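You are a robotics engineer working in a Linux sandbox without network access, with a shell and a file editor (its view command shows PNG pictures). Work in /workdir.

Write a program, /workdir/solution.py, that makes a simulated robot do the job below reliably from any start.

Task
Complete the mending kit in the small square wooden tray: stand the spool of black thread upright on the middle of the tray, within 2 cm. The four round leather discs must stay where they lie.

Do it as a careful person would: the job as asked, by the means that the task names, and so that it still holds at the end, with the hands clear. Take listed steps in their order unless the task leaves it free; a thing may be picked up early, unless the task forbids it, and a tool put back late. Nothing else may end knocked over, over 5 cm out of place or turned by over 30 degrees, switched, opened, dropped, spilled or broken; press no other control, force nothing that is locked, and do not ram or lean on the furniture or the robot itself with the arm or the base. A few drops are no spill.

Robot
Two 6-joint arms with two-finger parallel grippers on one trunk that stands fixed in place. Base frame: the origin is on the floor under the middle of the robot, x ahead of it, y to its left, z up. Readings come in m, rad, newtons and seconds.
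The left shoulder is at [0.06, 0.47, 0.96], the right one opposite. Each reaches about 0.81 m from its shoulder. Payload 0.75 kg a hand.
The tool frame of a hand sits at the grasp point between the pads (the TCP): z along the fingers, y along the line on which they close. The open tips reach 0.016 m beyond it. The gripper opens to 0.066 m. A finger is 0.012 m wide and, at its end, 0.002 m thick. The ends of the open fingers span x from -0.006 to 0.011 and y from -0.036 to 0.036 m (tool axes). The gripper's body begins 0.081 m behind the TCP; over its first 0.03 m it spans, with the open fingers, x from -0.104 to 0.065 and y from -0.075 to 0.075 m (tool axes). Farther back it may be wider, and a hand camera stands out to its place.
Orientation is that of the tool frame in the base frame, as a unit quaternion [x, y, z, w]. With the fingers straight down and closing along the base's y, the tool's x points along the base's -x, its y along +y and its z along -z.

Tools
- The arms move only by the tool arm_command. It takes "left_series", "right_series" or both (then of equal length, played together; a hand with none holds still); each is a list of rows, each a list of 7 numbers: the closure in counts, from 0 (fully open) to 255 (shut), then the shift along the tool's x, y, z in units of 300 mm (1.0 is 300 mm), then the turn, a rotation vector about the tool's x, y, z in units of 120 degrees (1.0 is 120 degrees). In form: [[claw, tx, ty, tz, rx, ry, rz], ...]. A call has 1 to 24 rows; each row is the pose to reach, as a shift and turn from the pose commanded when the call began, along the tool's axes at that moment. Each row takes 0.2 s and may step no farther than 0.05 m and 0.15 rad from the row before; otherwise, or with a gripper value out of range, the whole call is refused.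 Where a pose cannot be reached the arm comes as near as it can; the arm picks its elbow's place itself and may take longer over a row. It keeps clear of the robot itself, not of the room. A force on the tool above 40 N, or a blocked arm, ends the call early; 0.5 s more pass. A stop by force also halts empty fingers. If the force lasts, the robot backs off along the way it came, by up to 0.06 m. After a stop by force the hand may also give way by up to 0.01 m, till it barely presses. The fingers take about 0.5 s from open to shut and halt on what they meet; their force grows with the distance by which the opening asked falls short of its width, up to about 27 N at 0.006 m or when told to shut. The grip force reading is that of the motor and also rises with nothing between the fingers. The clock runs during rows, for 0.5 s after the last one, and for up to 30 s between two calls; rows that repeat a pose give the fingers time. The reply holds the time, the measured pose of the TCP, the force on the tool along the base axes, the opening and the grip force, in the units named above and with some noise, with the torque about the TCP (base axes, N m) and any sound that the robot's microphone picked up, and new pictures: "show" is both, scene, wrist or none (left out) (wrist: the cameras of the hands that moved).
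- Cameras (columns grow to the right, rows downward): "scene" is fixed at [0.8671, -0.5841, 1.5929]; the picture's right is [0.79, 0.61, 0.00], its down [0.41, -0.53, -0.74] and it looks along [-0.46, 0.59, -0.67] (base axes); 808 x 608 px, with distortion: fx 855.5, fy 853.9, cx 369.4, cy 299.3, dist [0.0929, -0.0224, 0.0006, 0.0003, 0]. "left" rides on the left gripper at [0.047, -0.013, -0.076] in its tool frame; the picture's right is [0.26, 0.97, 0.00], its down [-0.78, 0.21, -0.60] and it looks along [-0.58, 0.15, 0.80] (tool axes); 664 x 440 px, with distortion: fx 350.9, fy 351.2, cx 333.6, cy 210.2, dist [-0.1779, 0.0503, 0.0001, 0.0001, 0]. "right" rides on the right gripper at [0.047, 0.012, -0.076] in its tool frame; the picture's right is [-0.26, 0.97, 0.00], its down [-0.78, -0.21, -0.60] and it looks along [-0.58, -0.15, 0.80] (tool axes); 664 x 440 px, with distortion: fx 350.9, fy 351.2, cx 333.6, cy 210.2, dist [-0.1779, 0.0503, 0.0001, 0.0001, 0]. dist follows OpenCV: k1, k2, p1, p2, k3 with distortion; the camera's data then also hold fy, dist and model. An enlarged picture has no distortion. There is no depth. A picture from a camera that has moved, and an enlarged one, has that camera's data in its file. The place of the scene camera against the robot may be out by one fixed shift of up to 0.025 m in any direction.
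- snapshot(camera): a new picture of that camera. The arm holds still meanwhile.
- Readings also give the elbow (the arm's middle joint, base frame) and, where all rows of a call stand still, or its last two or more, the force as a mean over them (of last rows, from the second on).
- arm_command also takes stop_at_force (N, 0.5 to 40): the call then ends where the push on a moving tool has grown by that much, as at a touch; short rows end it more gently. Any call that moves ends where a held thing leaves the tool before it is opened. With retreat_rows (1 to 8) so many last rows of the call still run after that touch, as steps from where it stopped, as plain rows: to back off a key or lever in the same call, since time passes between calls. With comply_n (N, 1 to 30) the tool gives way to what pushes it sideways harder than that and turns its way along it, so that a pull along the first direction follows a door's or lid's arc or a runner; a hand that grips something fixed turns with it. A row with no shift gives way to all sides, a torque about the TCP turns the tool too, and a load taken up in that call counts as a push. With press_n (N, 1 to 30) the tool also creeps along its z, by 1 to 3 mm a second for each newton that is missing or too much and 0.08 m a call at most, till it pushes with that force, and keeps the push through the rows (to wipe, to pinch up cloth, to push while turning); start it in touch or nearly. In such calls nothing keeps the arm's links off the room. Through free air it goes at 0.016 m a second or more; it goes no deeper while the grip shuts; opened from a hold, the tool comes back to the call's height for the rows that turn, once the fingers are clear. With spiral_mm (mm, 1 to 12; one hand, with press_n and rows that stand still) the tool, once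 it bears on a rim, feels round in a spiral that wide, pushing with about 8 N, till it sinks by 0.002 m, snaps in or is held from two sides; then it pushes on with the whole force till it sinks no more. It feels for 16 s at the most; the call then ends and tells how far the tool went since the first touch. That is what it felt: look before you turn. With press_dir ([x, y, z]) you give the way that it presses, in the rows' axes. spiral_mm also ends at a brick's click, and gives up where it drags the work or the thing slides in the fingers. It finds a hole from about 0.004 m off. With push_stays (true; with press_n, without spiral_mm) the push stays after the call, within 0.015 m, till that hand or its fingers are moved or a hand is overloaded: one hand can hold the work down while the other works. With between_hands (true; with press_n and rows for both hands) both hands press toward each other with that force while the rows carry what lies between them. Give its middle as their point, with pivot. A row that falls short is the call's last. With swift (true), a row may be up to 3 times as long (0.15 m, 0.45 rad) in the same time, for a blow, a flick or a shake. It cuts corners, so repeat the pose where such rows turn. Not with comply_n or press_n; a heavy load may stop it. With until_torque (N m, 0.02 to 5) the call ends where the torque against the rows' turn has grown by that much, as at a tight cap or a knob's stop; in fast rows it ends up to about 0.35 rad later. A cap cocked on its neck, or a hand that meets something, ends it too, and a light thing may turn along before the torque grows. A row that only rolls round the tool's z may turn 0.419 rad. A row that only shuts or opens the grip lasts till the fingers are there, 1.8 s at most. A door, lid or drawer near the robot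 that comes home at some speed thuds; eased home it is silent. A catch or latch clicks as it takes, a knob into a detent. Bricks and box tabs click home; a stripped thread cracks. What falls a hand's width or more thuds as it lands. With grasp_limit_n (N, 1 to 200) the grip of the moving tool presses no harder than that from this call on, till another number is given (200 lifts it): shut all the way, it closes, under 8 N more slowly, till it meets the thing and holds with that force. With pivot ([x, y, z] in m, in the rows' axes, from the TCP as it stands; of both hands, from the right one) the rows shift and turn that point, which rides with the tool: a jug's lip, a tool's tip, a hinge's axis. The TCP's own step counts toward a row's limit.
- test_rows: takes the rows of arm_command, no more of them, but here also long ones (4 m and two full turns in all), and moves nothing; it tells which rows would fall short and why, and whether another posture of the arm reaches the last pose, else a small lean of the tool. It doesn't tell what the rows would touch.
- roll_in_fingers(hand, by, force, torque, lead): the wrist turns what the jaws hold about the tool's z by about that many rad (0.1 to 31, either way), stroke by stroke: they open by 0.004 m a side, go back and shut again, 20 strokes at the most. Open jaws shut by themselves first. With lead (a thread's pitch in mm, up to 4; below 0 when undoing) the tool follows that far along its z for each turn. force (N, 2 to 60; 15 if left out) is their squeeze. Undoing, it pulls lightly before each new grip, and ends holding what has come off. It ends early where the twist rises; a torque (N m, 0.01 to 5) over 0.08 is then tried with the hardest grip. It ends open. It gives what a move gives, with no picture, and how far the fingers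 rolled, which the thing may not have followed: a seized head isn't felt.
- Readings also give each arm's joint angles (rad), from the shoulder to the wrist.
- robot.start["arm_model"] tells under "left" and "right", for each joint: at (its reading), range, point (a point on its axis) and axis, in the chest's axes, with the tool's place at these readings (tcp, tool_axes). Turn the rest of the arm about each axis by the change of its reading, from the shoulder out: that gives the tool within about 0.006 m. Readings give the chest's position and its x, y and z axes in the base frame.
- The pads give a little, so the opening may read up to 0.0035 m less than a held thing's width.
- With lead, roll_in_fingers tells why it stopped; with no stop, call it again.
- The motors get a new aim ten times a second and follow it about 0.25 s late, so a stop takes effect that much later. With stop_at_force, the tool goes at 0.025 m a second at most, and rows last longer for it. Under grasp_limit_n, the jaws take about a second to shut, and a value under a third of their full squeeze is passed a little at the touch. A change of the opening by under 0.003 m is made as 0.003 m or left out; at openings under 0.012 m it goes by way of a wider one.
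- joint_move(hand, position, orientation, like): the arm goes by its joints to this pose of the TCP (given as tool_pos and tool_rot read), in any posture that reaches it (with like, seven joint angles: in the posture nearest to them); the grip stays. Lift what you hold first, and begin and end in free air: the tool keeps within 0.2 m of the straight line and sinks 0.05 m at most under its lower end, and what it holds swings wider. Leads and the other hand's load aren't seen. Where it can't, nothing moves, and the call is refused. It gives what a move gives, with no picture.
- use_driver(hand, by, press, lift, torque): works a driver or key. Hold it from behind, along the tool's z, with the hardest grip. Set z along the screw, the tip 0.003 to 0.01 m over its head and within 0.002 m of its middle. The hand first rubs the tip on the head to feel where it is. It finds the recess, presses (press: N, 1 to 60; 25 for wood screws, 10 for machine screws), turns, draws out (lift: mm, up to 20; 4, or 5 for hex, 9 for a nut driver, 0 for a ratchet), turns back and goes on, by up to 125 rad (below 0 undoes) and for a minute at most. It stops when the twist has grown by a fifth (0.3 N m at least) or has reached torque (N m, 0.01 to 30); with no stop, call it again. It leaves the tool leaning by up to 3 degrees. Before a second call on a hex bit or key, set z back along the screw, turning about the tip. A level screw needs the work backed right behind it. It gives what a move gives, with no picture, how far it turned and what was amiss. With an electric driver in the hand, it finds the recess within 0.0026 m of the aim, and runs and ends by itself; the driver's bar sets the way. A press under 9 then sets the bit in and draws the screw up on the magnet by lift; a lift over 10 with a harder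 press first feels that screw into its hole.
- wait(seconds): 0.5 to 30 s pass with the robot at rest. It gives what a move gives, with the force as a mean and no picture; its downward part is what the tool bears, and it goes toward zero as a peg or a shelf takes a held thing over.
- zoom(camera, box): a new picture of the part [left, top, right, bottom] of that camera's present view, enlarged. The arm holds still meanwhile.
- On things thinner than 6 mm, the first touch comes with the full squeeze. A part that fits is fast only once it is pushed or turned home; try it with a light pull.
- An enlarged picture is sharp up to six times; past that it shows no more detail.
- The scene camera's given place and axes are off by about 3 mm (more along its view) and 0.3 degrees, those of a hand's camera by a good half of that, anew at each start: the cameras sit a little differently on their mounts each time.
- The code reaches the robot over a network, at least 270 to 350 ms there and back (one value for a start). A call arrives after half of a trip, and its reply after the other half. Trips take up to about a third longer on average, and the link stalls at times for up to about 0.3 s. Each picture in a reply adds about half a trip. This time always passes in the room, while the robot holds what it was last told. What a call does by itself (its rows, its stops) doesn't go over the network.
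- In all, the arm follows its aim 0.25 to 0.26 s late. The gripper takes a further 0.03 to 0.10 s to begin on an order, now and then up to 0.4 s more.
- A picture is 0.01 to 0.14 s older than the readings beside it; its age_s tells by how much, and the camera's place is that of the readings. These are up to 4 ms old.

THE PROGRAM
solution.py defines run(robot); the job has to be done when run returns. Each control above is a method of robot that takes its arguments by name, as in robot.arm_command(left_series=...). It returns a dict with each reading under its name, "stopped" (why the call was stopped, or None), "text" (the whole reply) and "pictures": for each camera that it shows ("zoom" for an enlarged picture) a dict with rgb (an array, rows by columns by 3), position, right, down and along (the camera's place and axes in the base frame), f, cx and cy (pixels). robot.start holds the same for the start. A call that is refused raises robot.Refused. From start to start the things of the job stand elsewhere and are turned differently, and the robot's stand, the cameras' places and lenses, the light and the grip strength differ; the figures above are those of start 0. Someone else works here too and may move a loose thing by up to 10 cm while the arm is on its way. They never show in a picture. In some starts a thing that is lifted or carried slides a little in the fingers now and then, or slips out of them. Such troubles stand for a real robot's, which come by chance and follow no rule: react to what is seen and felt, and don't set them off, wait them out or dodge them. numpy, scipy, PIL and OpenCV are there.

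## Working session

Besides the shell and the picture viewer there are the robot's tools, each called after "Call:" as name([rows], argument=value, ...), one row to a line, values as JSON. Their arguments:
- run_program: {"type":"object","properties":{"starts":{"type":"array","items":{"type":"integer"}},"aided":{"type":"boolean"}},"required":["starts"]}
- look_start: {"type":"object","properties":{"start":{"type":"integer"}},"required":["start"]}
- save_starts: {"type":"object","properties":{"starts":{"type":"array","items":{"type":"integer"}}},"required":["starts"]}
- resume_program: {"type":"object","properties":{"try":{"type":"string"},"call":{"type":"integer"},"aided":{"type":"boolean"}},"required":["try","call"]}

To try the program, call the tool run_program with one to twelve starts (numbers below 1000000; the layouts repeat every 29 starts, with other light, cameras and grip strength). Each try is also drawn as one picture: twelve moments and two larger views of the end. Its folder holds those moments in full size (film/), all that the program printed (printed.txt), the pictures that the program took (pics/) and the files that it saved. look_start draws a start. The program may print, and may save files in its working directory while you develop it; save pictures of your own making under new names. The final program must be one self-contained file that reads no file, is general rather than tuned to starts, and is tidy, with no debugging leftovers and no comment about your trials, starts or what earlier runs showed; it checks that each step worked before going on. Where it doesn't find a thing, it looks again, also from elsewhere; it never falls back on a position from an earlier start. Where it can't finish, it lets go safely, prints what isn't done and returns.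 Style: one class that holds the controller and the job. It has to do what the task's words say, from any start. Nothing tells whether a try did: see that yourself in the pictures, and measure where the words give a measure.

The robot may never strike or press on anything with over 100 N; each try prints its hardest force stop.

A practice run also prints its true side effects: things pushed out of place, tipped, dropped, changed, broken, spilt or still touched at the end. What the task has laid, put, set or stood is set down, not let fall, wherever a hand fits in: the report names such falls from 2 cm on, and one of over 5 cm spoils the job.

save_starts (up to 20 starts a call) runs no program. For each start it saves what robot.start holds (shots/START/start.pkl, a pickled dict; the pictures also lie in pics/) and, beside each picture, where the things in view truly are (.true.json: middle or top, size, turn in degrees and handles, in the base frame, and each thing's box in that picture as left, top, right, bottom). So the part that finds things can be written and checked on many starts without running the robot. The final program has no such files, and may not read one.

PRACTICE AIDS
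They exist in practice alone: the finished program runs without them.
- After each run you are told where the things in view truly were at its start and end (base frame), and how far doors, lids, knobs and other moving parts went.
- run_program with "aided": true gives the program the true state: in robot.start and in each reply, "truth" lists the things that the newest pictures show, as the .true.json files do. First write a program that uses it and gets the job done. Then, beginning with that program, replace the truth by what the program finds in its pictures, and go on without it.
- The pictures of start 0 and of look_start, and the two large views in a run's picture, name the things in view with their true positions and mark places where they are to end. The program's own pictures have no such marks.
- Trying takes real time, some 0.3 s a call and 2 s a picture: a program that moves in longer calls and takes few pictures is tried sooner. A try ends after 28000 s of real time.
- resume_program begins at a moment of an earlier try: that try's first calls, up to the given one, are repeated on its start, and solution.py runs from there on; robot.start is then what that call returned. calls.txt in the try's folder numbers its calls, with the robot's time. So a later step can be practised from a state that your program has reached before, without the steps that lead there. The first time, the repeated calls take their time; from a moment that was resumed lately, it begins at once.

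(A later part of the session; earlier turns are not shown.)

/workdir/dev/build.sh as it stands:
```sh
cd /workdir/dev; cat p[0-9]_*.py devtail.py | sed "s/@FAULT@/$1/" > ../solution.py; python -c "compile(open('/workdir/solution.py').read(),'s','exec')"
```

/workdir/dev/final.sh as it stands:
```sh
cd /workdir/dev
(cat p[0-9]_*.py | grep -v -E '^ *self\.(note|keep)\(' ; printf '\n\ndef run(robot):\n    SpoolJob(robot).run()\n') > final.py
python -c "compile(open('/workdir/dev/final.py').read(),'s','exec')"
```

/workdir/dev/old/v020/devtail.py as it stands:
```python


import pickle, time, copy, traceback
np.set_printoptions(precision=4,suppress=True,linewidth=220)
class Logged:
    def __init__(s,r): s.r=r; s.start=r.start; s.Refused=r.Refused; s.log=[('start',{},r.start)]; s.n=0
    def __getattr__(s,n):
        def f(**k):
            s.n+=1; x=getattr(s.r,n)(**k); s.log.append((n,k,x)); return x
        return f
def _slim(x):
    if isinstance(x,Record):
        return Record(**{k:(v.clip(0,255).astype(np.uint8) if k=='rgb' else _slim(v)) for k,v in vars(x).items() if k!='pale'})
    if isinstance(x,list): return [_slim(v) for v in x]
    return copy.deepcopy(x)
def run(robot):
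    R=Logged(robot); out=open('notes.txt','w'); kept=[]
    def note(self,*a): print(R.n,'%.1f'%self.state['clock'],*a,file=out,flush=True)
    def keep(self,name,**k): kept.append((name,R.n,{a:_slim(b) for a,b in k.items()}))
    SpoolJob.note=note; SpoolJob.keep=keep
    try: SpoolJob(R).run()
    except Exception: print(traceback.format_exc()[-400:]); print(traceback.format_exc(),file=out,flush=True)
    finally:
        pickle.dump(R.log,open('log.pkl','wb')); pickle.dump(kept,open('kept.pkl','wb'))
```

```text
        self.travel(arm, *viewpoint(arm, place, distance, above_tips, aside=aside))
        if arm.claw and not arm.load:
            self.grip(arm, FULL_OPENING)
        return self.look(arm)

    def take_overview(self):
        """Looks at the table with the scene camera and places the tray roughly, with the hands' cameras if need be."""
        picture = self.robot.snapshot(camera="scene") if self.overview else self.robot.start
        self.overview = make_view(picture["pictures"]["scene"])
        fit = search_tray(self.overview, TABLE_MIDDLE, 0.32)
        for place in [] if self.tray else SWEEP:
            fit = fit or search_tray(self.look_at(self.arm_for(place), place, 0.4, 0.004), place, 0.18)
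        if fit:
            self.tray = Record(place=on_table(fit.origin), hand=None)
        if not self.tray:
            raise RuntimeError("the tray is not to be seen")

    def locate_tray(self, arm, view, fit):
        """Takes in a sighting of the tray; far from the last one, it means that the tray has been moved."""
        if self.tray.hand != arm.hand or apart(fit.origin, self.tray.place) > 0.015:
            self.tray = Record(place=on_table(fit.origin), flat=True, hand=arm.hand)
        self.calibrate(arm, view, fit, self.tray)
        self.tray.axes = turn(np.cross(fit.axis, UP)) @ fit.axes

    def find_tray(self, arm):
        """Looks for the tray with the hand's camera, past its load, first where it was last seen."""
        last = self.tray.place
        for distance, shift, side in [(0.3, 0, 1), (0.4, 0, -1), (0.4, 0.1, 1), (0.4, -0.1, -1)]:
            aside = 0.036 * side * np.sign(-arm.eye[1]) if arm.load else 0.0
            view = self.look_at(arm, last + shift * heading(bearing(arm, last)), distance, 0.008, aside)
            fit = search_tray(view, last, 0.14)
            if fit:
                return self.locate_tray(arm, view, fit)
        raise RuntimeError("the tray is not to be seen")

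    def find_spool(self, places):
        """Looks round each of these places until an enlarged picture confirms the spool; gives the arm that saw it."""
        for place in places:
            arm = self.arm_for(place)
            view = self.look_at(arm, on_table(place, SPOOL_HALF), 0.36, 0.004)
            for guess in search_spool(view, place, 0.2)[:2]:
                close = self.enlarge(arm, view, guess.origin, 0.04)
                fit = track_spool(close, guess.origin, guess.axis, 0.004)
                if fit.score + fit.match > 1.05:
                    self.spool = Record(place=on_table(fit.origin, SPOOL_HALF), flat=False)
                    self.calibrate(arm, close, fit, self.spool)
                    return arm
        raise RuntimeError("the spool is not to be seen")

    def free_spot(self, arm):
        """A bare spot of the table, well clear of other things, that both arms reach."""
        middle = np.mean([each.shoulder for each in self.arms], 0) * [1, 1, 0] + [0.46, 0, TABLE_Z]
        views = self.survey(arm, Record(place=middle))
        votes = np.array([bare_table(view) for view in views])
        bare = (votes.sum(0) > 1) & (bare_table(self.overview) >= 0)
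        places = map_places(TABLE_Z)
        reach = np.max([apart(places, each.shoulder) for each in self.arms], 0)
        room = ndimage.distance_transform_edt(bare) * MAP_CELL
        worth = np.minimum(room, 0.06) - 0.1 * np.abs(reach - 0.64) - np.maximum(reach - 0.69, 0)
        best = np.unravel_index(np.argmax(worth), worth.shape)
        if room[best] < 0.025:
            raise RuntimeError("there is no free spot on the table")
        return places[best]

    # ---- planning

    def gaps(self, points):
        """The distances of points from the things on the table."""
        cells = np.moveaxis((points - MAP_CORNER) / MAP_CELL, -1, 0)
        return ndimage.map_coordinates(self.field, cells, order=1, mode="nearest")

    def best_pose(self, arm, hold, centre):
        """The tool pose at a spool's place that leaves the most room, with its worth and its gap to other things."""
        positions, axes = poses_round(hold, centre)
        stops = [positions, positions - STAND_OFF * axes[..., 2], positions + 0.06 * UP]
        room = np.min([joint_room(arm, stop, axes) for stop in stops], 0)
        if room.max() < 0.002:
            return None
        positions, axes, room = (part[room >= 0.002] for part in (positions, axes, room))
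        hand = hand_points(NARROW_OPENING)
        points = positions[:, None] + hand @ np.swapaxes(axes, 1, 2)
        gaps = np.array([self.gaps(points - back * STAND_OFF * axes[:, None, :, 2] + rise * UP).min(1) for back, rise in
                         [(0, 0), (0.2, 0), (0.4, 0), (0.6, 0), (0.8, 0), (1, 0), (0.9, 0.012), (1, 0.03)]])
        gap = np.minimum(gaps.min(0), points[:, hand[:, 2] < -0.05, 2].min(1) - TABLE_Z - 0.002)
        twist = np.abs(joint_angles(arm, positions, axes)[:, 3])
        worth = np.interp(gap, [-0.1, 0, 0.008, 0.018, 0.035], [-0.3, 0, 0.02, 0.032, 0.036])
        worth += 0.2 * np.minimum(room, 0.02) - 0.001 * twist + 0.5 * np.sum(np.minimum(gaps - 0.006, 0), 0)
        best = np.argmax(worth)
        return Record(position=positions[best], axes=axes[best], worth=worth[best], gap=gap[best], hold=hold)

    def plan_grip(self, arm, goal):
        """The best way to take the spool so that it can also be stood at the goal, or None."""
        plans = []
        for lean, (height, depth, merit) in product(np.radians(np.arange(10, 71, 2)), GRIPS):
            take = self.best_pose(arm, holding(lean, height, depth), self.spool.place)
            put = take and self.best_pose(arm, take.hold, goal + SPOOL_HALF * UP)
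            if put:
                cost = 0.005 * lean + (0.01 + 0.06 * (lean - SPOOL_SEEN)) * (lean > SPOOL_SEEN)
                take.worth += 0.5 * put.worth + merit - cost
                plans.append(take)
        return max(plans, key=lambda plan: plan.worth, default=None)

    # ---- handling

    def sight_spool(self, arm, centre, reach):
        """Where the spool is, upright or leaning a little; the place expected if only one of its ends shows."""
        view = self.look(arm)
        for axis in (UP, *unit(UP + 0.15 * heading(np.arange(4) * np.pi / 2))):
            fit = track_spool(view, centre, axis, reach)
            if min(fit.seams) > 0.45 and fit.match > 0.58 and fit.score > 0.3 and apart(fit.origin, centre) < 0.02:
                self.calibrate(arm, view, fit, self.spool)
                return fit.origin
            aside = np.linalg.norm(np.cross(fit.origin - centre, unit(centre - view.position)))
            if axis is UP and max(fit.seams) > 0.5 and aside < 0.007:
                return centre
        raise RuntimeError("the spool is no longer where it was seen")

    def pick(self, arm, plan):
        """Closes in on the spool, looking again on the way, grips it and lifts it."""
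        axes, hold = plan.axes, plan.hold
        steep = pitched(axes, lean_of(hold) - FOOT_SEEN)
        self.grip(arm, NARROW_OPENING)
        self.travel(arm, self.spool.place + hold.height * UP - steep @ (hold.pinch + STAND_OFF * UP), steep)
        centre = self.sight_spool(arm, self.spool.place, 0.016)
        in_sight = lean_of(hold) < SPOOL_SEEN
        if not in_sight:
            self.move(arm, centre - axes @ (hold.origin + STAND_OFF * UP), axes)
        self.move(arm, centre - axes @ (hold.origin + STAND_OFF / 2 * UP), axes)
        if in_sight:
            centre = self.sight_spool(arm, centre, 0.008)
        for tolerance in (1, 1.3, 1.7):
            self.move(arm, centre - axes @ hold.origin, axes)
            position, facing = self.pose(arm)
            miss = (centre + hold.height * UP - position) @ facing - hold.pinch
            if np.all(np.abs(miss) < tolerance * np.array([0.004, 0.0035, 0.005])):
                break
        else:
            raise RuntimeError("the fingers do not get to the spool")
        self.grip(arm, 0)
        if not EMPTY_OPENING < self.opening(arm) < 0.024:
            raise RuntimeError("the fingers missed the spool")
        arm.load = Record(origin=(centre - position) @ facing * [1, 0, 1], axis=unit(UP @ facing * [1, 0, 1]))
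        self.lift(arm)

    def check_load(self, arm):
        """Measures how the spool sits in the fingers, where it may have slid or swung."""
        if self.opening(arm) < EMPTY_OPENING:
            raise RuntimeError("the spool slipped out of the fingers")
        view = self.look(arm)
        if lean_of(arm.load) > SPOOL_SEEN + 0.05:
            return view
        position, axes = view.tool
        unmasked = Record(**{**vars(view), "usable": view.whole})
        loads = []
        for swing in (0, -0.15, 0.15, -0.3, 0.3):
            swung = axes @ turn([0, swing, 0])
            fit = track_spool(unmasked, position + swung @ arm.load.origin, swung @ arm.load.axis, 0.008)
            origin, axis = (fit.origin - position) @ axes, fit.axis @ axes
            change = np.linalg.norm(origin - arm.load.origin) + SPOOL_HALF * angle_between(axis, arm.load.axis)
            worth = fit.match - min(15 * change, 0.08) - 15 * abs(origin[1])
            loads.append(Record(origin=origin, axis=axis, worth=worth))
        load = max(loads, key=lambda each: each.worth)
        if load.worth > 0.45:
            arm.load = load
        return view

    def hover(self, arm, foot):
        """Brings the held spool over a place, with the camera looking down; gives the plan for standing it, or None."""
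        plan = self.best_pose(arm, arm.load, foot + SPOOL_HALF * UP)
        if not plan or plan.gap < 0.001:
            return None
        steep = pitched(plan.axes, 0.7 * (lean_of(arm.load) - FOOT_SEEN))
        self.travel(arm, plan.position + arm.wrist * (steep - plan.axes)[:, 2] * [1, 1, 0] + 0.03 * UP, steep)
        plan.view = self.check_load(arm)
        return plan

    def set_down(self, arm, foot, axes):
        """Lowers the spool that hovers over a place till the arm no longer follows, lets go and draws back."""
        for height in (0.012, 0.0):
            axes = turn(np.cross(axes @ arm.load.axis, UP)) @ axes
            goal = foot + SPOOL_HALF * UP - axes @ arm.load.origin
            self.move(arm, goal + height * UP, axes, free=height > 0)
            if height:
                self.check_load(arm)
        for depth in np.arange(0.005, 0.03, 0.004):
            self.move(arm, goal - depth * UP, axes, free=False)
            if self.pose(arm)[0][2] > goal[2] - depth + 0.004:
                break
        else:
            raise RuntimeError("the spool met nothing to stand on")
        self.send(arm, [self.joints(arm) - 0.75 * arm.lag.mean(0)])
        arm.load = None
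        self.spool = Record(place=foot + SPOOL_HALF * UP)
        self.grip(arm, NARROW_OPENING)
        self.back_off(arm)

    def offset_on_tray(self, arm):
        """How far the spool stands from the tray's middle; infinite if it is not seen standing there."""
        view = self.look_at(arm, self.tray.place, 0.24, 0.004)
        tray = track_tray(view, self.tray.place, self.tray.axes, 0.02)
        spool = track_spool(view, tray.origin + (TRAY_FLOOR + SPOOL_HALF) * tray.axis, tray.axis, 0.02)
        sight = unit(spool.origin - view.position)
        too_low = TRAY_FLOOR + SPOOL_HALF - (spool.origin - tray.origin) @ tray.axis
        centre = spool.origin + sight * too_low / (sight @ tray.axis)
        if tray.score < 0.4 or spool.score + spool.match < 0.95 or angle_between(spool.axis, tray.axis) > 0.15:
            return np.inf
        return np.linalg.norm(np.cross(centre - tray.origin, tray.axis))

    # ---- the steps of the job

    def withdraw(self):
        """Brings both hands clear of the table, from whatever state a setback has left."""
        for arm in self.arms:
            if self.opening(arm) < EMPTY_OPENING:
                arm.load = None
            if arm.command is not None and not arm.parked and not arm.load:
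                if self.opening(arm) < 0.03:
                    self.grip(arm, NARROW_OPENING)
                if self.pose(arm)[0][2] < TABLE_Z + 0.08:
                    self.back_off(arm)
            self.park(arm)

    def reaches_tray(self, arm):
        nearest = min(apart(each.shoulder, self.tray.place) for each in self.arms)
        return apart(arm.shoulder, self.tray.place) <= max(0.76, nearest)

    def fetch(self):
        """Finds the spool and, unless it already stands in its place, takes it up; gives the arm."""
        self.take_overview()
        places = [fit.origin for fit in search_spool(self.overview, TABLE_MIDDLE, 0.4)[:2] if fit.score > 0.56]
        places += [self.spool.place] if self.spool else []
        arm = self.find_spool(places + sorted(SWEEP, key=lambda place: np.linalg.norm(place - TABLE_MIDDLE)))
        if arm is not self.arm_for(self.spool.place):
            arm = self.find_spool([self.spool.place])
        direct = self.reaches_tray(arm)
        if direct:
            self.find_tray(arm)
            if apart(self.spool.place, self.tray.place) < 0.02 and self.offset_on_tray(arm) < GOOD_OFFSET:
                return arm
            self.survey(arm, self.tray, lambda view, place: search_tray(view, place, 0.04))
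        self.survey(arm, self.spool, lambda view, place: next(iter(search_spool(view, place, 0.03)), None))
        plan, self.stopover = direct and self.plan_grip(arm, self.tray.place + TRAY_FLOOR * UP), None
        if not plan or plan.gap < 0.002:
            spot = self.free_spot(arm)
            detour = self.plan_grip(arm, spot)
            if detour and (not plan or detour.gap > plan.gap + 0.003):
                plan, self.stopover = detour, spot
        if not plan or plan.gap < -0.005:
            arm.setbacks += 1
            raise RuntimeError("there is no room for the hand at the spool")
        self.pick(arm, plan)
        return arm

    def put_on_tray(self, arm):
        """Stands the held spool on the tray, looking for that anew if it is not under the spool; tells if it could."""
        for surprised in (False, True):
            if surprised:
                self.find_tray(arm)
                self.survey(arm, self.tray)
            plan = self.hover(arm, self.tray.place + TRAY_FLOOR * UP)
            if not plan:
                return False
            fit = track_tray(plan.view, self.tray.place, self.tray.axes, 0.02)
            if fit.score > 0.45:
                self.locate_tray(arm, plan.view, fit)
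                break
        self.set_down(arm, (fit.origin if fit.score > 0.45 else self.tray.place) + TRAY_FLOOR * UP, plan.axes)
        return True

    def put_aside(self, arm):
        """Stands the held spool on a free spot, from where it is easier to take."""
        spot = self.free_spot(arm) if self.stopover is None else self.stopover
        plan, self.stopover = self.hover(arm, spot), None
        if not plan:
            raise RuntimeError("there is no room for the hand at the free spot")
        self.set_down(arm, spot, plan.axes)

    def attempt(self):
        """Takes the job up from wherever it stands; gives the spool's distance from the tray's middle after that."""
        self.withdraw()
        arm = next((arm for arm in self.arms if arm.load), None) or self.fetch()
        if arm.load and (self.stopover is not None or not self.put_on_tray(arm)):
            self.put_aside(arm)
            return np.inf
        return self.offset_on_tray(arm)

    def clear_hands(self):
        """Stands a spool that is still held back where it came from, and parks both arms."""
        for arm in self.arms:
            if arm.load and self.opening(arm) > EMPTY_OPENING:
                self.stopover = on_table(self.spool.place)
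                self.put_aside(arm)
        self.withdraw()

    def run(self):
        troubles = (RuntimeError, ValueError, IndexError, cv2.error, self.robot.Refused)
        for _ in range(ATTEMPTS):
            try:
                offset = self.attempt()
            except troubles as trouble:
                offset = np.inf
                print("Starting over:", trouble)
            if offset < GOOD_OFFSET:
                break
        try:
            self.clear_hands()
        except troubles as trouble:
            print("The hands could not be brought clear:", trouble)
        if offset < ALLOWED_OFFSET:
            print(f"Done: the spool stands {offset * 1000:.0f} mm from the middle of the tray.")
        else:
            print("Not done: the spool was not seen standing on the middle of the tray.")


def run(robot):
    SpoolJob(robot).run()
```

```bash
cd /workdir/dev; sh build.sh drop
```

```text
(no output)
```

Call:
run_program(starts=[9,8,2], aided=true)

```text
start 9: the program ran to its end; ended at 600 s after 305 calls; force stops 0; side effects: spool black tipped; thread spool was let fall 4 cm into its place; picture: runs/025_start9/film.png
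truly, at the start (base frame, m): thread spool middle [0.576, -0.216, 0.778], turned -126.0 degrees; wooden tray top [0.469, 0.069, 0.754], turned -88.0 degrees; leather disc middle [0.441, 0.095, 0.756], turned -88.0 degrees; leather disc middle [0.443, 0.041, 0.756], turned -88.0 degrees; wooden tray middle [0.469, 0.069, 0.756], turned -88.0 degrees; leather disc middle [0.495, 0.097, 0.756], turned -88.0 degrees; leather disc middle [0.497, 0.043, 0.756], turned -88.0 degrees; sewing needle middle [0.633, -0.216, 0.845], turned 130.0 degrees; yarn end middle [0.488, -0.092, 0.751]; sewing needle middle [0.635, -0.197, 0.842], turned 130.0 degrees; steel pin middle [0.643, -0.226, 0.845], turned 130.0 degrees; steel pin middle [0.646, -0.229, 0.845], turned 130.0 degrees; steel pin middle [0.649, -0.224, 0.842], turned 130.0 degrees; part-used yarn skein middle [0.572, -0.136, 0.769]; steel pin middle [0.651, -0.23, 0.84], turned 130.0 degrees; thread end middle [0.659, -0.224, 0.835]
truly, at the end (base frame, m): thread spool middle [0.508, -0.126, 0.773], turned -127.0 degrees; wooden tray top [0.469, 0.069, 0.754], turned -88.0 degrees; satin band middle [0.572, -0.471, 0.77], its own corners [[0.561, -0.415, 0.789], [0.557, -0.508, 0.789], [0.587, -0.517, 0.75], [0.58, -0.429, 0.789]], 26% lying open; satin band middle [0.602, -0.452, 0.77], its own corners [[0.587, -0.409, 0.75], [0.589, -0.488, 0.789], [0.621, -0.493, 0.789], [0.618, -0.417, 0.789]], 29% lying open; masked display head middle [0.716, -0.562, 0.91], turned -90.0 degrees; clear lid middle [0.578, -0.304, 0.752], turned 85.0 degrees; clear box middle [0.655, -0.35, 0.79], turned 96.0 degrees
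Starting over: the spool slipped out of the fingers
Starting over: the spool is not to be seen
Starting over: the spool is not to be seen
Starting over: the spool is not to be seen
Starting over: the spool is not to be seen
Starting over: the spool is not to be seen
Starting over: the spool is not to be seen
Starting over: the spool is not to be seen
Not done: the spool was not seen standing on the middle of the tray.

start 8: the program ran to its end; ended at 588 s after 296 calls; force stops 0; side effects: thread spool was let fall 4 cm into its place; picture: runs/025_start8/film.png
truly, at the start (base frame, m): thread spool middle [0.64, -0.112, 0.778], turned -145.0 degrees; wooden tray top [0.42, -0.014, 0.754], turned 81.0 degrees; yarn end middle [0.481, -0.215, 0.751]; leather disc middle [0.398, 0.017, 0.756], turned 81.0 degrees; leather disc middle [0.389, -0.037, 0.756], turned 81.0 degrees; leather disc middle [0.442, -0.045, 0.756], turned 81.0 degrees; banded yarn skein middle [0.542, -0.111, 0.774]; wooden tray middle [0.42, -0.014, 0.756], turned 81.0 degrees; part-used yarn skein middle [0.571, -0.187, 0.769]; leather disc middle [0.451, 0.008, 0.756], turned 81.0 degrees; sewing needle middle [0.66, -0.185, 0.842], turned 175.0 degrees; sewing needle middle [0.671, -0.2, 0.845], turned 175.0 degrees; yarn tangle middle [0.635, -0.157, 0.762]; wool needle middle [0.569, 0.053, 0.751], turned 113.0 degrees; pincushion middle [0.685, -0.186, 0.816], turned 175.0 degrees; thread end middle [0.695, -0.187, 0.835]
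truly, at the end (base frame, m): thread spool middle [0.47, -0.107, 0.779], turned -120.0 degrees; wooden tray top [0.42, -0.014, 0.754], turned 81.0 degrees; yarn end middle [0.481, -0.215, 0.751]
Starting over: the spool slipped out of the fingers
Starting over: the spool is not to be seen
Starting over: the spool is not to be seen
Starting over: the spool is not to be seen
Starting over: the spool is not to be seen
Starting over: the spool is not to be seen
Starting over: the spool is not to be seen
Starting over: the spool is not to be seen
Not done: the spool was not seen standing on the middle of the tray.

start 2: the program ran to its end; ended at 654 s after 331 calls; force stops 0; side effects: spool black tipped; thread spool was let fall 4 cm into its place; picture: runs/025_start2/film.png
truly, at the start (base frame, m): thread spool middle [0.634, 0.082, 0.778], turned -130.0 degrees; wooden tray top [0.456, -0.067, 0.754], turned 123.0 degrees; leather disc middle [0.419, -0.059, 0.756], turned 123.0 degrees; leather disc middle [0.448, -0.104, 0.756], turned 123.0 degrees; wooden tray middle [0.456, -0.067, 0.756], turned 123.0 degrees; leather disc middle [0.464, -0.03, 0.756], turned 123.0 degrees; leather disc middle [0.493, -0.075, 0.756], turned 123.0 degrees; yarn end middle [0.551, -0.144, 0.751]; wool needle middle [0.639, 0.124, 0.751], turned 113.0 degrees; banded yarn skein middle [0.613, -0.04, 0.774]; part-used yarn skein middle [0.642, -0.116, 0.769]; yarn skein middle [0.68, 0.04, 0.77]; yarn tangle middle [0.706, -0.086, 0.762]
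truly, at the end (base frame, m): thread spool middle [0.493, 0.035, 0.76], turned -136.0 degrees; wooden tray top [0.456, -0.067, 0.754], turned 123.0 degrees
Starting over: the spool slipped out of the fingers
Starting over: the spool is not to be seen
Starting over: the spool is not to be seen
Starting over: the spool is not to be seen
Starting over: the spool is not to be seen
Starting over: the spool is not to be seen
Starting over: the spool is not to be seen
Starting over: the spool is not to be seen
Not done: the spool was not seen standing on the middle of the tray.
```

```bash
cd /workdir/dev; sh final.sh; cp final.py ../solution.py; grep -n -i -E 'note|keep\(|pickle|open\(|truth|practice|FAULT' ../solution.py; python - <<'E'
import ast,re
src=open('/workdir/solution.py').read(); t=ast.parse(src)
names=[n.name for n in ast.walk(t) if isinstance(n,ast.FunctionDef)]+[x.id for n in t.body if isinstance(n,ast.Assign) for tg in n.targets for x in ast.walk(tg) if isinstance(x,ast.Name)]
print('unused:',[n for n in names if len(re.findall(r'\b'+n+r'\b',src))<2])
for f in ast.walk(t):
    if isinstance(f,ast.FunctionDef):
        st={x.id for x in ast.walk(f) if isinstance(x,ast.Name) and isinstance(x.ctx,ast.Store)}|{a.arg for a in f.args.args}
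        ld={x.id for x in ast.walk(f) if isinstance(x,ast.Name) and isinstance(x.ctx,ast.Load)}
        if st-ld-{'_','self'}: print(f.name,st-ld-{'_','self'})
print([n%29 for n in range(20010,20022)])
E
md5sum ../solution.py
```

```text
217:def known_mean(values, default=0.0):
219:    return known.mean() if len(known) > 3 else default
1025:        return max(plans, key=lambda plan: plan.worth, default=None)
unused: ['__init__']
[0, 1, 2, 3, 4, 5, 6, 7, 8, 9, 10, 11]
d2eeb506b0deaf53a7632fa4551b0909  ../solution.py
```

Call:
run_program(starts=[20010,20011,20012,20013,20014,20015,20016,20017,20018,20019,20020,20021])

```text
start 20010: the program ran to its end; ended at 90 s after 46 calls; force stops 0; side effects: none; picture: runs/026_start20010/film.png
truly, at the start (base frame, m): thread spool middle [0.605, -0.057, 0.778], turned 150.0 degrees; wooden tray top [0.422, 0.036, 0.754], turned -137.0 degrees; leather disc middle [0.384, 0.037, 0.756], turned -137.0 degrees; leather disc middle [0.424, 0.074, 0.756], turned -137.0 degrees; wooden tray middle [0.422, 0.036, 0.756], turned -137.0 degrees; leather disc middle [0.421, -0.002, 0.756], turned -137.0 degrees; leather disc middle [0.46, 0.035, 0.756], turned -137.0 degrees; yarn end middle [0.445, -0.18, 0.751]; banded yarn skein middle [0.507, -0.075, 0.774]; wool needle middle [0.533, 0.088, 0.751], turned 113.0 degrees; part-used yarn skein middle [0.536, -0.152, 0.769]; yarn skein middle [0.574, 0.005, 0.77]; sewing needle middle [0.624, -0.15, 0.842], turned 175.0 degrees; sewing needle middle [0.636, -0.165, 0.845], turned 175.0 degrees; steel pin middle [0.65, -0.165, 0.845], turned 175.0 degrees; steel pin middle [0.654, -0.165, 0.845], turned 175.0 degrees
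truly, at the end (base frame, m): thread spool middle [0.425, 0.038, 0.782], turned 138.0 degrees; wooden tray top [0.422, 0.036, 0.754], turned -137.0 degrees; yarn end middle [0.445, -0.18, 0.751]
Done: the spool stands 3 mm from the middle of the tray.

start 20011: the program ran to its end; ended at 164 s after 86 calls; force stops 0; side effects: none; picture: runs/026_start20011/film.png
truly, at the start (base frame, m): thread spool middle [0.646, 0.152, 0.778], turned -115.0 degrees; wooden tray top [0.67, -0.165, 0.754], turned -68.0 degrees; fringe trim middle [0.54, 0.6, 0.764]; wool needle middle [0.513, 0.074, 0.751], turned -157.0 degrees; leather disc middle [0.635, -0.15, 0.756], turned -68.0 degrees; leather disc middle [0.655, -0.201, 0.756], turned -68.0 degrees; crochet hood middle [0.673, 0.624, 0.756], its own corners [[0.684, 0.512, 0.76], [0.755, 0.68, 0.758], [0.67, 0.728, 0.752], [0.605, 0.629, 0.758]], 100% lying open
truly, at the end (base frame, m): thread spool middle [0.675, -0.164, 0.782], turned 177.0 degrees; wooden tray top [0.67, -0.165, 0.754], turned -68.0 degrees; fringed eye patch middle [0.437, 0.336, 0.752], its own corners [[0.393, 0.218, 0.752], [0.568, 0.32, 0.752], [0.495, 0.446, 0.752], [0.306, 0.363, 0.752]], 100% lying open; fringe trim middle [0.54, 0.6, 0.764]
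Done: the spool stands 4 mm from the middle of the tray.

start 20012: the program ran to its end; ended at 85 s after 45 calls; force stops 0; side effects: none; picture: runs/026_start20012/film.png
truly, at the start (base frame, m): thread spool middle [0.634, 0.082, 0.778], turned -130.0 degrees; wooden tray top [0.456, -0.067, 0.754], turned 123.0 degrees; leather disc middle [0.419, -0.059, 0.756], turned 123.0 degrees; leather disc middle [0.448, -0.105, 0.756], turned 123.0 degrees; wooden tray middle [0.456, -0.067, 0.756], turned 123.0 degrees; leather disc middle [0.464, -0.03, 0.756], turned 123.0 degrees; leather disc middle [0.493, -0.075, 0.756], turned 123.0 degrees; yarn end middle [0.551, -0.144, 0.751]; banded yarn skein middle [0.613, -0.04, 0.774]; part-used yarn skein middle [0.642, -0.116, 0.769]; sewing needle middle [0.73, -0.114, 0.842], turned 175.0 degrees; sewing needle middle [0.742, -0.13, 0.845], turned 175.0 degrees; wool needle middle [0.639, 0.124, 0.751], turned 113.0 degrees; yarn tangle middle [0.706, -0.086, 0.762]; yarn skein middle [0.68, 0.04, 0.77]
truly, at the end (base frame, m): thread spool middle [0.455, -0.067, 0.782], turned -122.0 degrees; wooden tray top [0.456, -0.067, 0.754], turned 123.0 degrees
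Done: the spool stands 1 mm from the middle of the tray.

start 20013: the program ran to its end; ended at 159 s after 86 calls; force stops 0; side effects: none; picture: runs/026_start20013/film.png
truly, at the start (base frame, m): thread spool middle [0.658, 0.146, 0.778], turned -120.0 degrees; wooden tray top [0.647, -0.145, 0.754], turned -3.0 degrees; leather disc middle [0.619, -0.171, 0.756], turned -3.0 degrees; leather disc middle [0.621, -0.117, 0.756], turned -3.0 degrees; fringe trim middle [0.54, 0.6, 0.764]; wooden tray middle [0.647, -0.145, 0.756], turned -3.0 degrees; leather disc middle [0.672, -0.174, 0.756], turned -3.0 degrees; wool needle middle [0.513, 0.074, 0.751], turned -157.0 degrees; leather disc middle [0.675, -0.12, 0.756], turned -3.0 degrees; yarn skein middle [0.596, 0.114, 0.77]; banded yarn skein middle [0.676, 0.047, 0.774]; crochet hood middle [0.673, 0.624, 0.756], its own corners [[0.684, 0.512, 0.76], [0.755, 0.68, 0.758], [0.67, 0.728, 0.752], [0.605, 0.629, 0.758]], 100% lying open
truly, at the end (base frame, m): thread spool middle [0.648, -0.144, 0.782], turned 169.0 degrees; wooden tray top [0.647, -0.145, 0.754], turned -3.0 degrees; fringed eye patch middle [0.437, 0.336, 0.752], its own corners [[0.393, 0.217, 0.752], [0.568, 0.32, 0.752], [0.495, 0.446, 0.752], [0.306, 0.363, 0.752]], 100% lying open; fringe trim middle [0.54, 0.6, 0.764]
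Done: the spool stands 2 mm from the middle of the tray.

start 20014: the program ran to its end; ended at 88 s after 45 calls; force stops 0; side effects: none; picture: runs/026_start20014/film.png
truly, at the start (base frame, m): thread spool middle [0.68, -0.115, 0.778], turned -92.0 degrees; wooden tray top [0.466, -0.094, 0.754], turned 42.0 degrees; leather disc middle [0.464, -0.132, 0.756], turned 42.0 degrees; leather disc middle [0.428, -0.092, 0.756], turned 42.0 degrees; leather disc middle [0.468, -0.056, 0.756], turned 42.0 degrees; wooden tray middle [0.466, -0.094, 0.756], turned 42.0 degrees; yarn end middle [0.516, -0.25, 0.751]; leather disc middle [0.504, -0.096, 0.756], turned 42.0 degrees; banded yarn skein middle [0.578, -0.146, 0.774]; part-used yarn skein middle [0.606, -0.222, 0.769]; wool needle middle [0.604, 0.018, 0.751], turned 113.0 degrees; sewing needle middle [0.695, -0.22, 0.842], turned 175.0 degrees; yarn skein middle [0.645, -0.066, 0.77]; yarn tangle middle [0.67, -0.192, 0.762]; pincushion middle [0.72, -0.221, 0.816], turned 175.0 degrees; stem glass middle [0.72, -0.221, 0.795], turned -45.0 degrees
truly, at the end (base frame, m): thread spool middle [0.468, -0.091, 0.782], turned -165.0 degrees; wooden tray top [0.466, -0.094, 0.754], turned 42.0 degrees; yarn end middle [0.516, -0.25, 0.751]
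Done: the spool stands 3 mm from the middle of the tray.

start 20015: the program ran to its end; ended at 93 s after 47 calls; force stops 0; side effects: none; picture: runs/026_start20015/film.png
truly, at the start (base frame, m): thread spool middle [0.67, -0.134, 0.778], turned 171.0 degrees; wooden tray top [0.48, 0.073, 0.754], turned -79.0 degrees; yarn end middle [0.488, -0.092, 0.751]; sewing needle middle [0.635, -0.197, 0.842], turned 130.0 degrees; part-used yarn skein middle [0.572, -0.136, 0.769]; thread end middle [0.659, -0.224, 0.835]; pincushion middle [0.653, -0.216, 0.816], turned 130.0 degrees; clear lid middle [0.578, -0.304, 0.752], turned 85.0 degrees; stem glass middle [0.653, -0.216, 0.795], turned -90.0 degrees; leather disc middle [0.459, 0.041, 0.756], turned -79.0 degrees; banded yarn skein middle [0.605, -0.062, 0.774]; leather disc middle [0.448, 0.094, 0.756], turned -79.0 degrees; yarn tangle middle [0.638, -0.16, 0.762]; wooden tray middle [0.48, 0.073, 0.756], turned -79.0 degrees; leather disc middle [0.512, 0.052, 0.756], turned -79.0 degrees; clear box middle [0.655, -0.35, 0.79], turned 96.0 degrees
truly, at the end (base frame, m): thread spool middle [0.48, 0.073, 0.782], turned -154.0 degrees; wooden tray top [0.48, 0.073, 0.754], turned -79.0 degrees; satin band middle [0.572, -0.471, 0.77], its own corners [[0.561, -0.415, 0.789], [0.557, -0.508, 0.789], [0.587, -0.517, 0.75], [0.58, -0.429, 0.789]], 26% lying open; satin band middle [0.602, -0.452, 0.77], its own corners [[0.587, -0.409, 0.75], [0.589, -0.488, 0.789], [0.621, -0.493, 0.789], [0.618, -0.417, 0.789]], 29% lying open; masked display head middle [0.716, -0.562, 0.91], turned -90.0 degrees; clear lid middle [0.578, -0.304, 0.752], turned 85.0 degrees; clear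 box middle [0.655, -0.35, 0.79], turned 96.0 degrees
Done: the spool stands 0 mm from the middle of the tray.

start 20016: the program ran to its end; ended at 155 s after 85 calls; force stops 0; side effects: none; picture: runs/026_start20016/film.png
truly, at the start (base frame, m): thread spool middle [0.64, 0.153, 0.778], turned 153.0 degrees; wooden tray top [0.662, -0.149, 0.754], turned 9.0 degrees; wool needle middle [0.513, 0.074, 0.751], turned -157.0 degrees; fringe trim middle [0.54, 0.6, 0.764]; leather disc middle [0.631, -0.126, 0.756], turned 9.0 degrees; leather disc middle [0.64, -0.18, 0.756], turned 9.0 degrees; wooden tray middle [0.662, -0.149, 0.756], turned 9.0 degrees; yarn skein middle [0.596, 0.114, 0.77]; leather disc middle [0.684, -0.118, 0.756], turned 9.0 degrees; leather disc middle [0.693, -0.171, 0.756], turned 9.0 degrees
truly, at the end (base frame, m): thread spool middle [0.663, -0.15, 0.782], turned 112.0 degrees; wooden tray top [0.662, -0.149, 0.754], turned 9.0 degrees; fringed eye patch middle [0.437, 0.336, 0.752], its own corners [[0.393, 0.217, 0.752], [0.568, 0.32, 0.752], [0.495, 0.446, 0.752], [0.306, 0.363, 0.752]], 100% lying open; fringe trim middle [0.54, 0.6, 0.764]
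Done: the spool stands 1 mm from the middle of the tray.

start 20017: the program ran to its end; ended at 89 s after 46 calls; force stops 0; side effects: none; picture: runs/026_start20017/film.png
truly, at the start (base frame, m): thread spool middle [0.577, 0.112, 0.778], turned -46.0 degrees; wooden tray top [0.419, -0.016, 0.754], turned 159.0 degrees; leather disc middle [0.404, 0.019, 0.756], turned 159.0 degrees; leather disc middle [0.384, -0.032, 0.756], turned 159.0 degrees; wooden tray middle [0.419, -0.016, 0.756], turned 159.0 degrees; leather disc middle [0.454, -0.001, 0.756], turned 159.0 degrees; leather disc middle [0.435, -0.051, 0.756], turned 159.0 degrees; banded yarn skein middle [0.613, 0.031, 0.774]; yarn end middle [0.551, -0.074, 0.751]; wool needle middle [0.639, 0.194, 0.751], turned 113.0 degrees
truly, at the end (base frame, m): thread spool middle [0.418, -0.015, 0.782], turned -31.0 degrees; wooden tray top [0.419, -0.016, 0.754], turned 159.0 degrees
Done: the spool stands 1 mm from the middle of the tray.

start 20018: the program ran to its end; ended at 91 s after 46 calls; force stops 0; side effects: none; picture: runs/026_start20018/film.png
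truly, at the start (base frame, m): thread spool middle [0.64, -0.112, 0.778], turned -145.0 degrees; wooden tray top [0.42, -0.014, 0.754], turned 81.0 degrees; yarn end middle [0.481, -0.215, 0.751]; part-used yarn skein middle [0.571, -0.187, 0.769]; banded yarn skein middle [0.542, -0.111, 0.774]; sewing needle middle [0.66, -0.185, 0.842], turned 175.0 degrees; leather disc middle [0.442, -0.045, 0.756], turned 81.0 degrees; leather disc middle [0.389, -0.037, 0.756], turned 81.0 degrees; sewing needle middle [0.671, -0.2, 0.845], turned 175.0 degrees; steel pin middle [0.685, -0.2, 0.845], turned 175.0 degrees; wooden tray middle [0.42, -0.014, 0.756], turned 81.0 degrees; steel pin middle [0.69, -0.2, 0.845], turned 175.0 degrees; leather disc middle [0.398, 0.017, 0.756], turned 81.0 degrees; thread end middle [0.695, -0.187, 0.835]; yarn tangle middle [0.635, -0.157, 0.762]; pincushion middle [0.685, -0.186, 0.816], turned 175.0 degrees
truly, at the end (base frame, m): thread spool middle [0.423, -0.014, 0.782], turned -34.0 degrees; wooden tray top [0.42, -0.014, 0.754], turned 81.0 degrees; yarn end middle [0.481, -0.215, 0.751]
Done: the spool stands 3 mm from the middle of the tray.

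start 20019: the program ran to its end; ended at 92 s after 47 calls; force stops 0; side effects: none; picture: runs/026_start20019/film.png
truly, at the start (base frame, m): thread spool middle [0.576, -0.216, 0.778], turned -126.0 degrees; wooden tray top [0.469, 0.069, 0.754], turned -88.0 degrees; leather disc middle [0.441, 0.095, 0.756], turned -88.0 degrees; leather disc middle [0.443, 0.041, 0.756], turned -88.0 degrees; wooden tray middle [0.469, 0.069, 0.756], turned -88.0 degrees; leather disc middle [0.495, 0.097, 0.756], turned -88.0 degrees; leather disc middle [0.497, 0.043, 0.756], turned -88.0 degrees; yarn end middle [0.488, -0.092, 0.751]; part-used yarn skein middle [0.572, -0.136, 0.769]; sewing needle middle [0.633, -0.216, 0.845], turned 130.0 degrees; sewing needle middle [0.635, -0.197, 0.842], turned 130.0 degrees; banded yarn skein middle [0.605, -0.062, 0.774]; steel pin middle [0.643, -0.226, 0.845], turned 130.0 degrees; steel pin middle [0.646, -0.229, 0.845], turned 130.0 degrees; thread end middle [0.659, -0.224, 0.835]; pincushion middle [0.653, -0.216, 0.816], turned 130.0 degrees
truly, at the end (base frame, m): thread spool middle [0.47, 0.071, 0.782], turned -84.0 degrees; wooden tray top [0.469, 0.069, 0.754], turned -88.0 degrees; satin band middle [0.572, -0.471, 0.77], its own corners [[0.561, -0.415, 0.789], [0.557, -0.508, 0.789], [0.587, -0.517, 0.75], [0.58, -0.429, 0.789]], 26% lying open; satin band middle [0.602, -0.452, 0.77], its own corners [[0.587, -0.409, 0.75], [0.589, -0.488, 0.789], [0.621, -0.493, 0.789], [0.618, -0.417, 0.789]], 29% lying open; masked display head middle [0.716, -0.562, 0.91], turned -90.0 degrees; clear lid middle [0.578, -0.304, 0.752], turned 85.0 degrees; clear box middle [0.655, -0.35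, 0.79], turned 96.0 degrees
Done: the spool stands 2 mm from the middle of the tray.

start 20020: the program ran to its end; ended at 92 s after 46 calls; force stops 0; side effects: none; picture: runs/026_start20020/film.png
truly, at the start (base frame, m): thread spool middle [0.677, -0.114, 0.778], turned 36.0 degrees; wooden tray top [0.483, -0.032, 0.754], turned 51.0 degrees; yarn end middle [0.516, -0.25, 0.751]; banded yarn skein middle [0.578, -0.146, 0.774]; leather disc middle [0.487, -0.07, 0.756], turned 51.0 degrees; leather disc middle [0.445, -0.036, 0.756], turned 51.0 degrees; leather disc middle [0.479, 0.006, 0.756], turned 51.0 degrees; part-used yarn skein middle [0.606, -0.222, 0.769]; wooden tray middle [0.483, -0.032, 0.756], turned 51.0 degrees; leather disc middle [0.521, -0.028, 0.756], turned 51.0 degrees; sewing needle middle [0.695, -0.22, 0.842], turned 175.0 degrees; yarn tangle middle [0.67, -0.192, 0.762]; yarn skein middle [0.645, -0.066, 0.77]; pincushion middle [0.72, -0.221, 0.816], turned 175.0 degrees; stem glass middle [0.72, -0.221, 0.795], turned -45.0 degrees; wool needle middle [0.604, 0.018, 0.751], turned 113.0 degrees
truly, at the end (base frame, m): thread spool middle [0.485, -0.031, 0.782], turned 106.0 degrees; wooden tray top [0.483, -0.032, 0.754], turned 51.0 degrees; yarn end middle [0.516, -0.25, 0.751]
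Done: the spool stands 2 mm from the middle of the tray.

start 20021: the program ran to its end; ended at 86 s after 46 calls; force stops 0; side effects: none; picture: runs/026_start20021/film.png
truly, at the start (base frame, m): thread spool middle [0.643, -0.117, 0.778], turned -40.0 degrees; wooden tray top [0.478, 0.041, 0.754], turned -133.0 degrees; leather disc middle [0.44, 0.039, 0.756], turned -133.0 degrees; leather disc middle [0.476, 0.079, 0.756], turned -133.0 degrees; wooden tray middle [0.478, 0.041, 0.756], turned -133.0 degrees; leather disc middle [0.48, 0.003, 0.756], turned -133.0 degrees; leather disc middle [0.516, 0.043, 0.756], turned -133.0 degrees; yarn end middle [0.481, -0.215, 0.751]; wool needle middle [0.569, 0.053, 0.751], turned 113.0 degrees; banded yarn skein middle [0.542, -0.111, 0.774]; part-used yarn skein middle [0.571, -0.187, 0.769]; yarn skein middle [0.61, -0.031, 0.77]; sewing needle middle [0.66, -0.185, 0.842], turned 175.0 degrees; sewing needle middle [0.671, -0.2, 0.845], turned 175.0 degrees; yarn tangle middle [0.635, -0.157, 0.762]; pincushion middle [0.685, -0.186, 0.816], turned 175.0 degrees
truly, at the end (base frame, m): thread spool middle [0.478, 0.043, 0.782], turned -16.0 degrees; wooden tray top [0.478, 0.041, 0.754], turned -133.0 degrees; yarn end middle [0.481, -0.215, 0.751]
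Done: the spool stands 1 mm from the middle of the tray.
```

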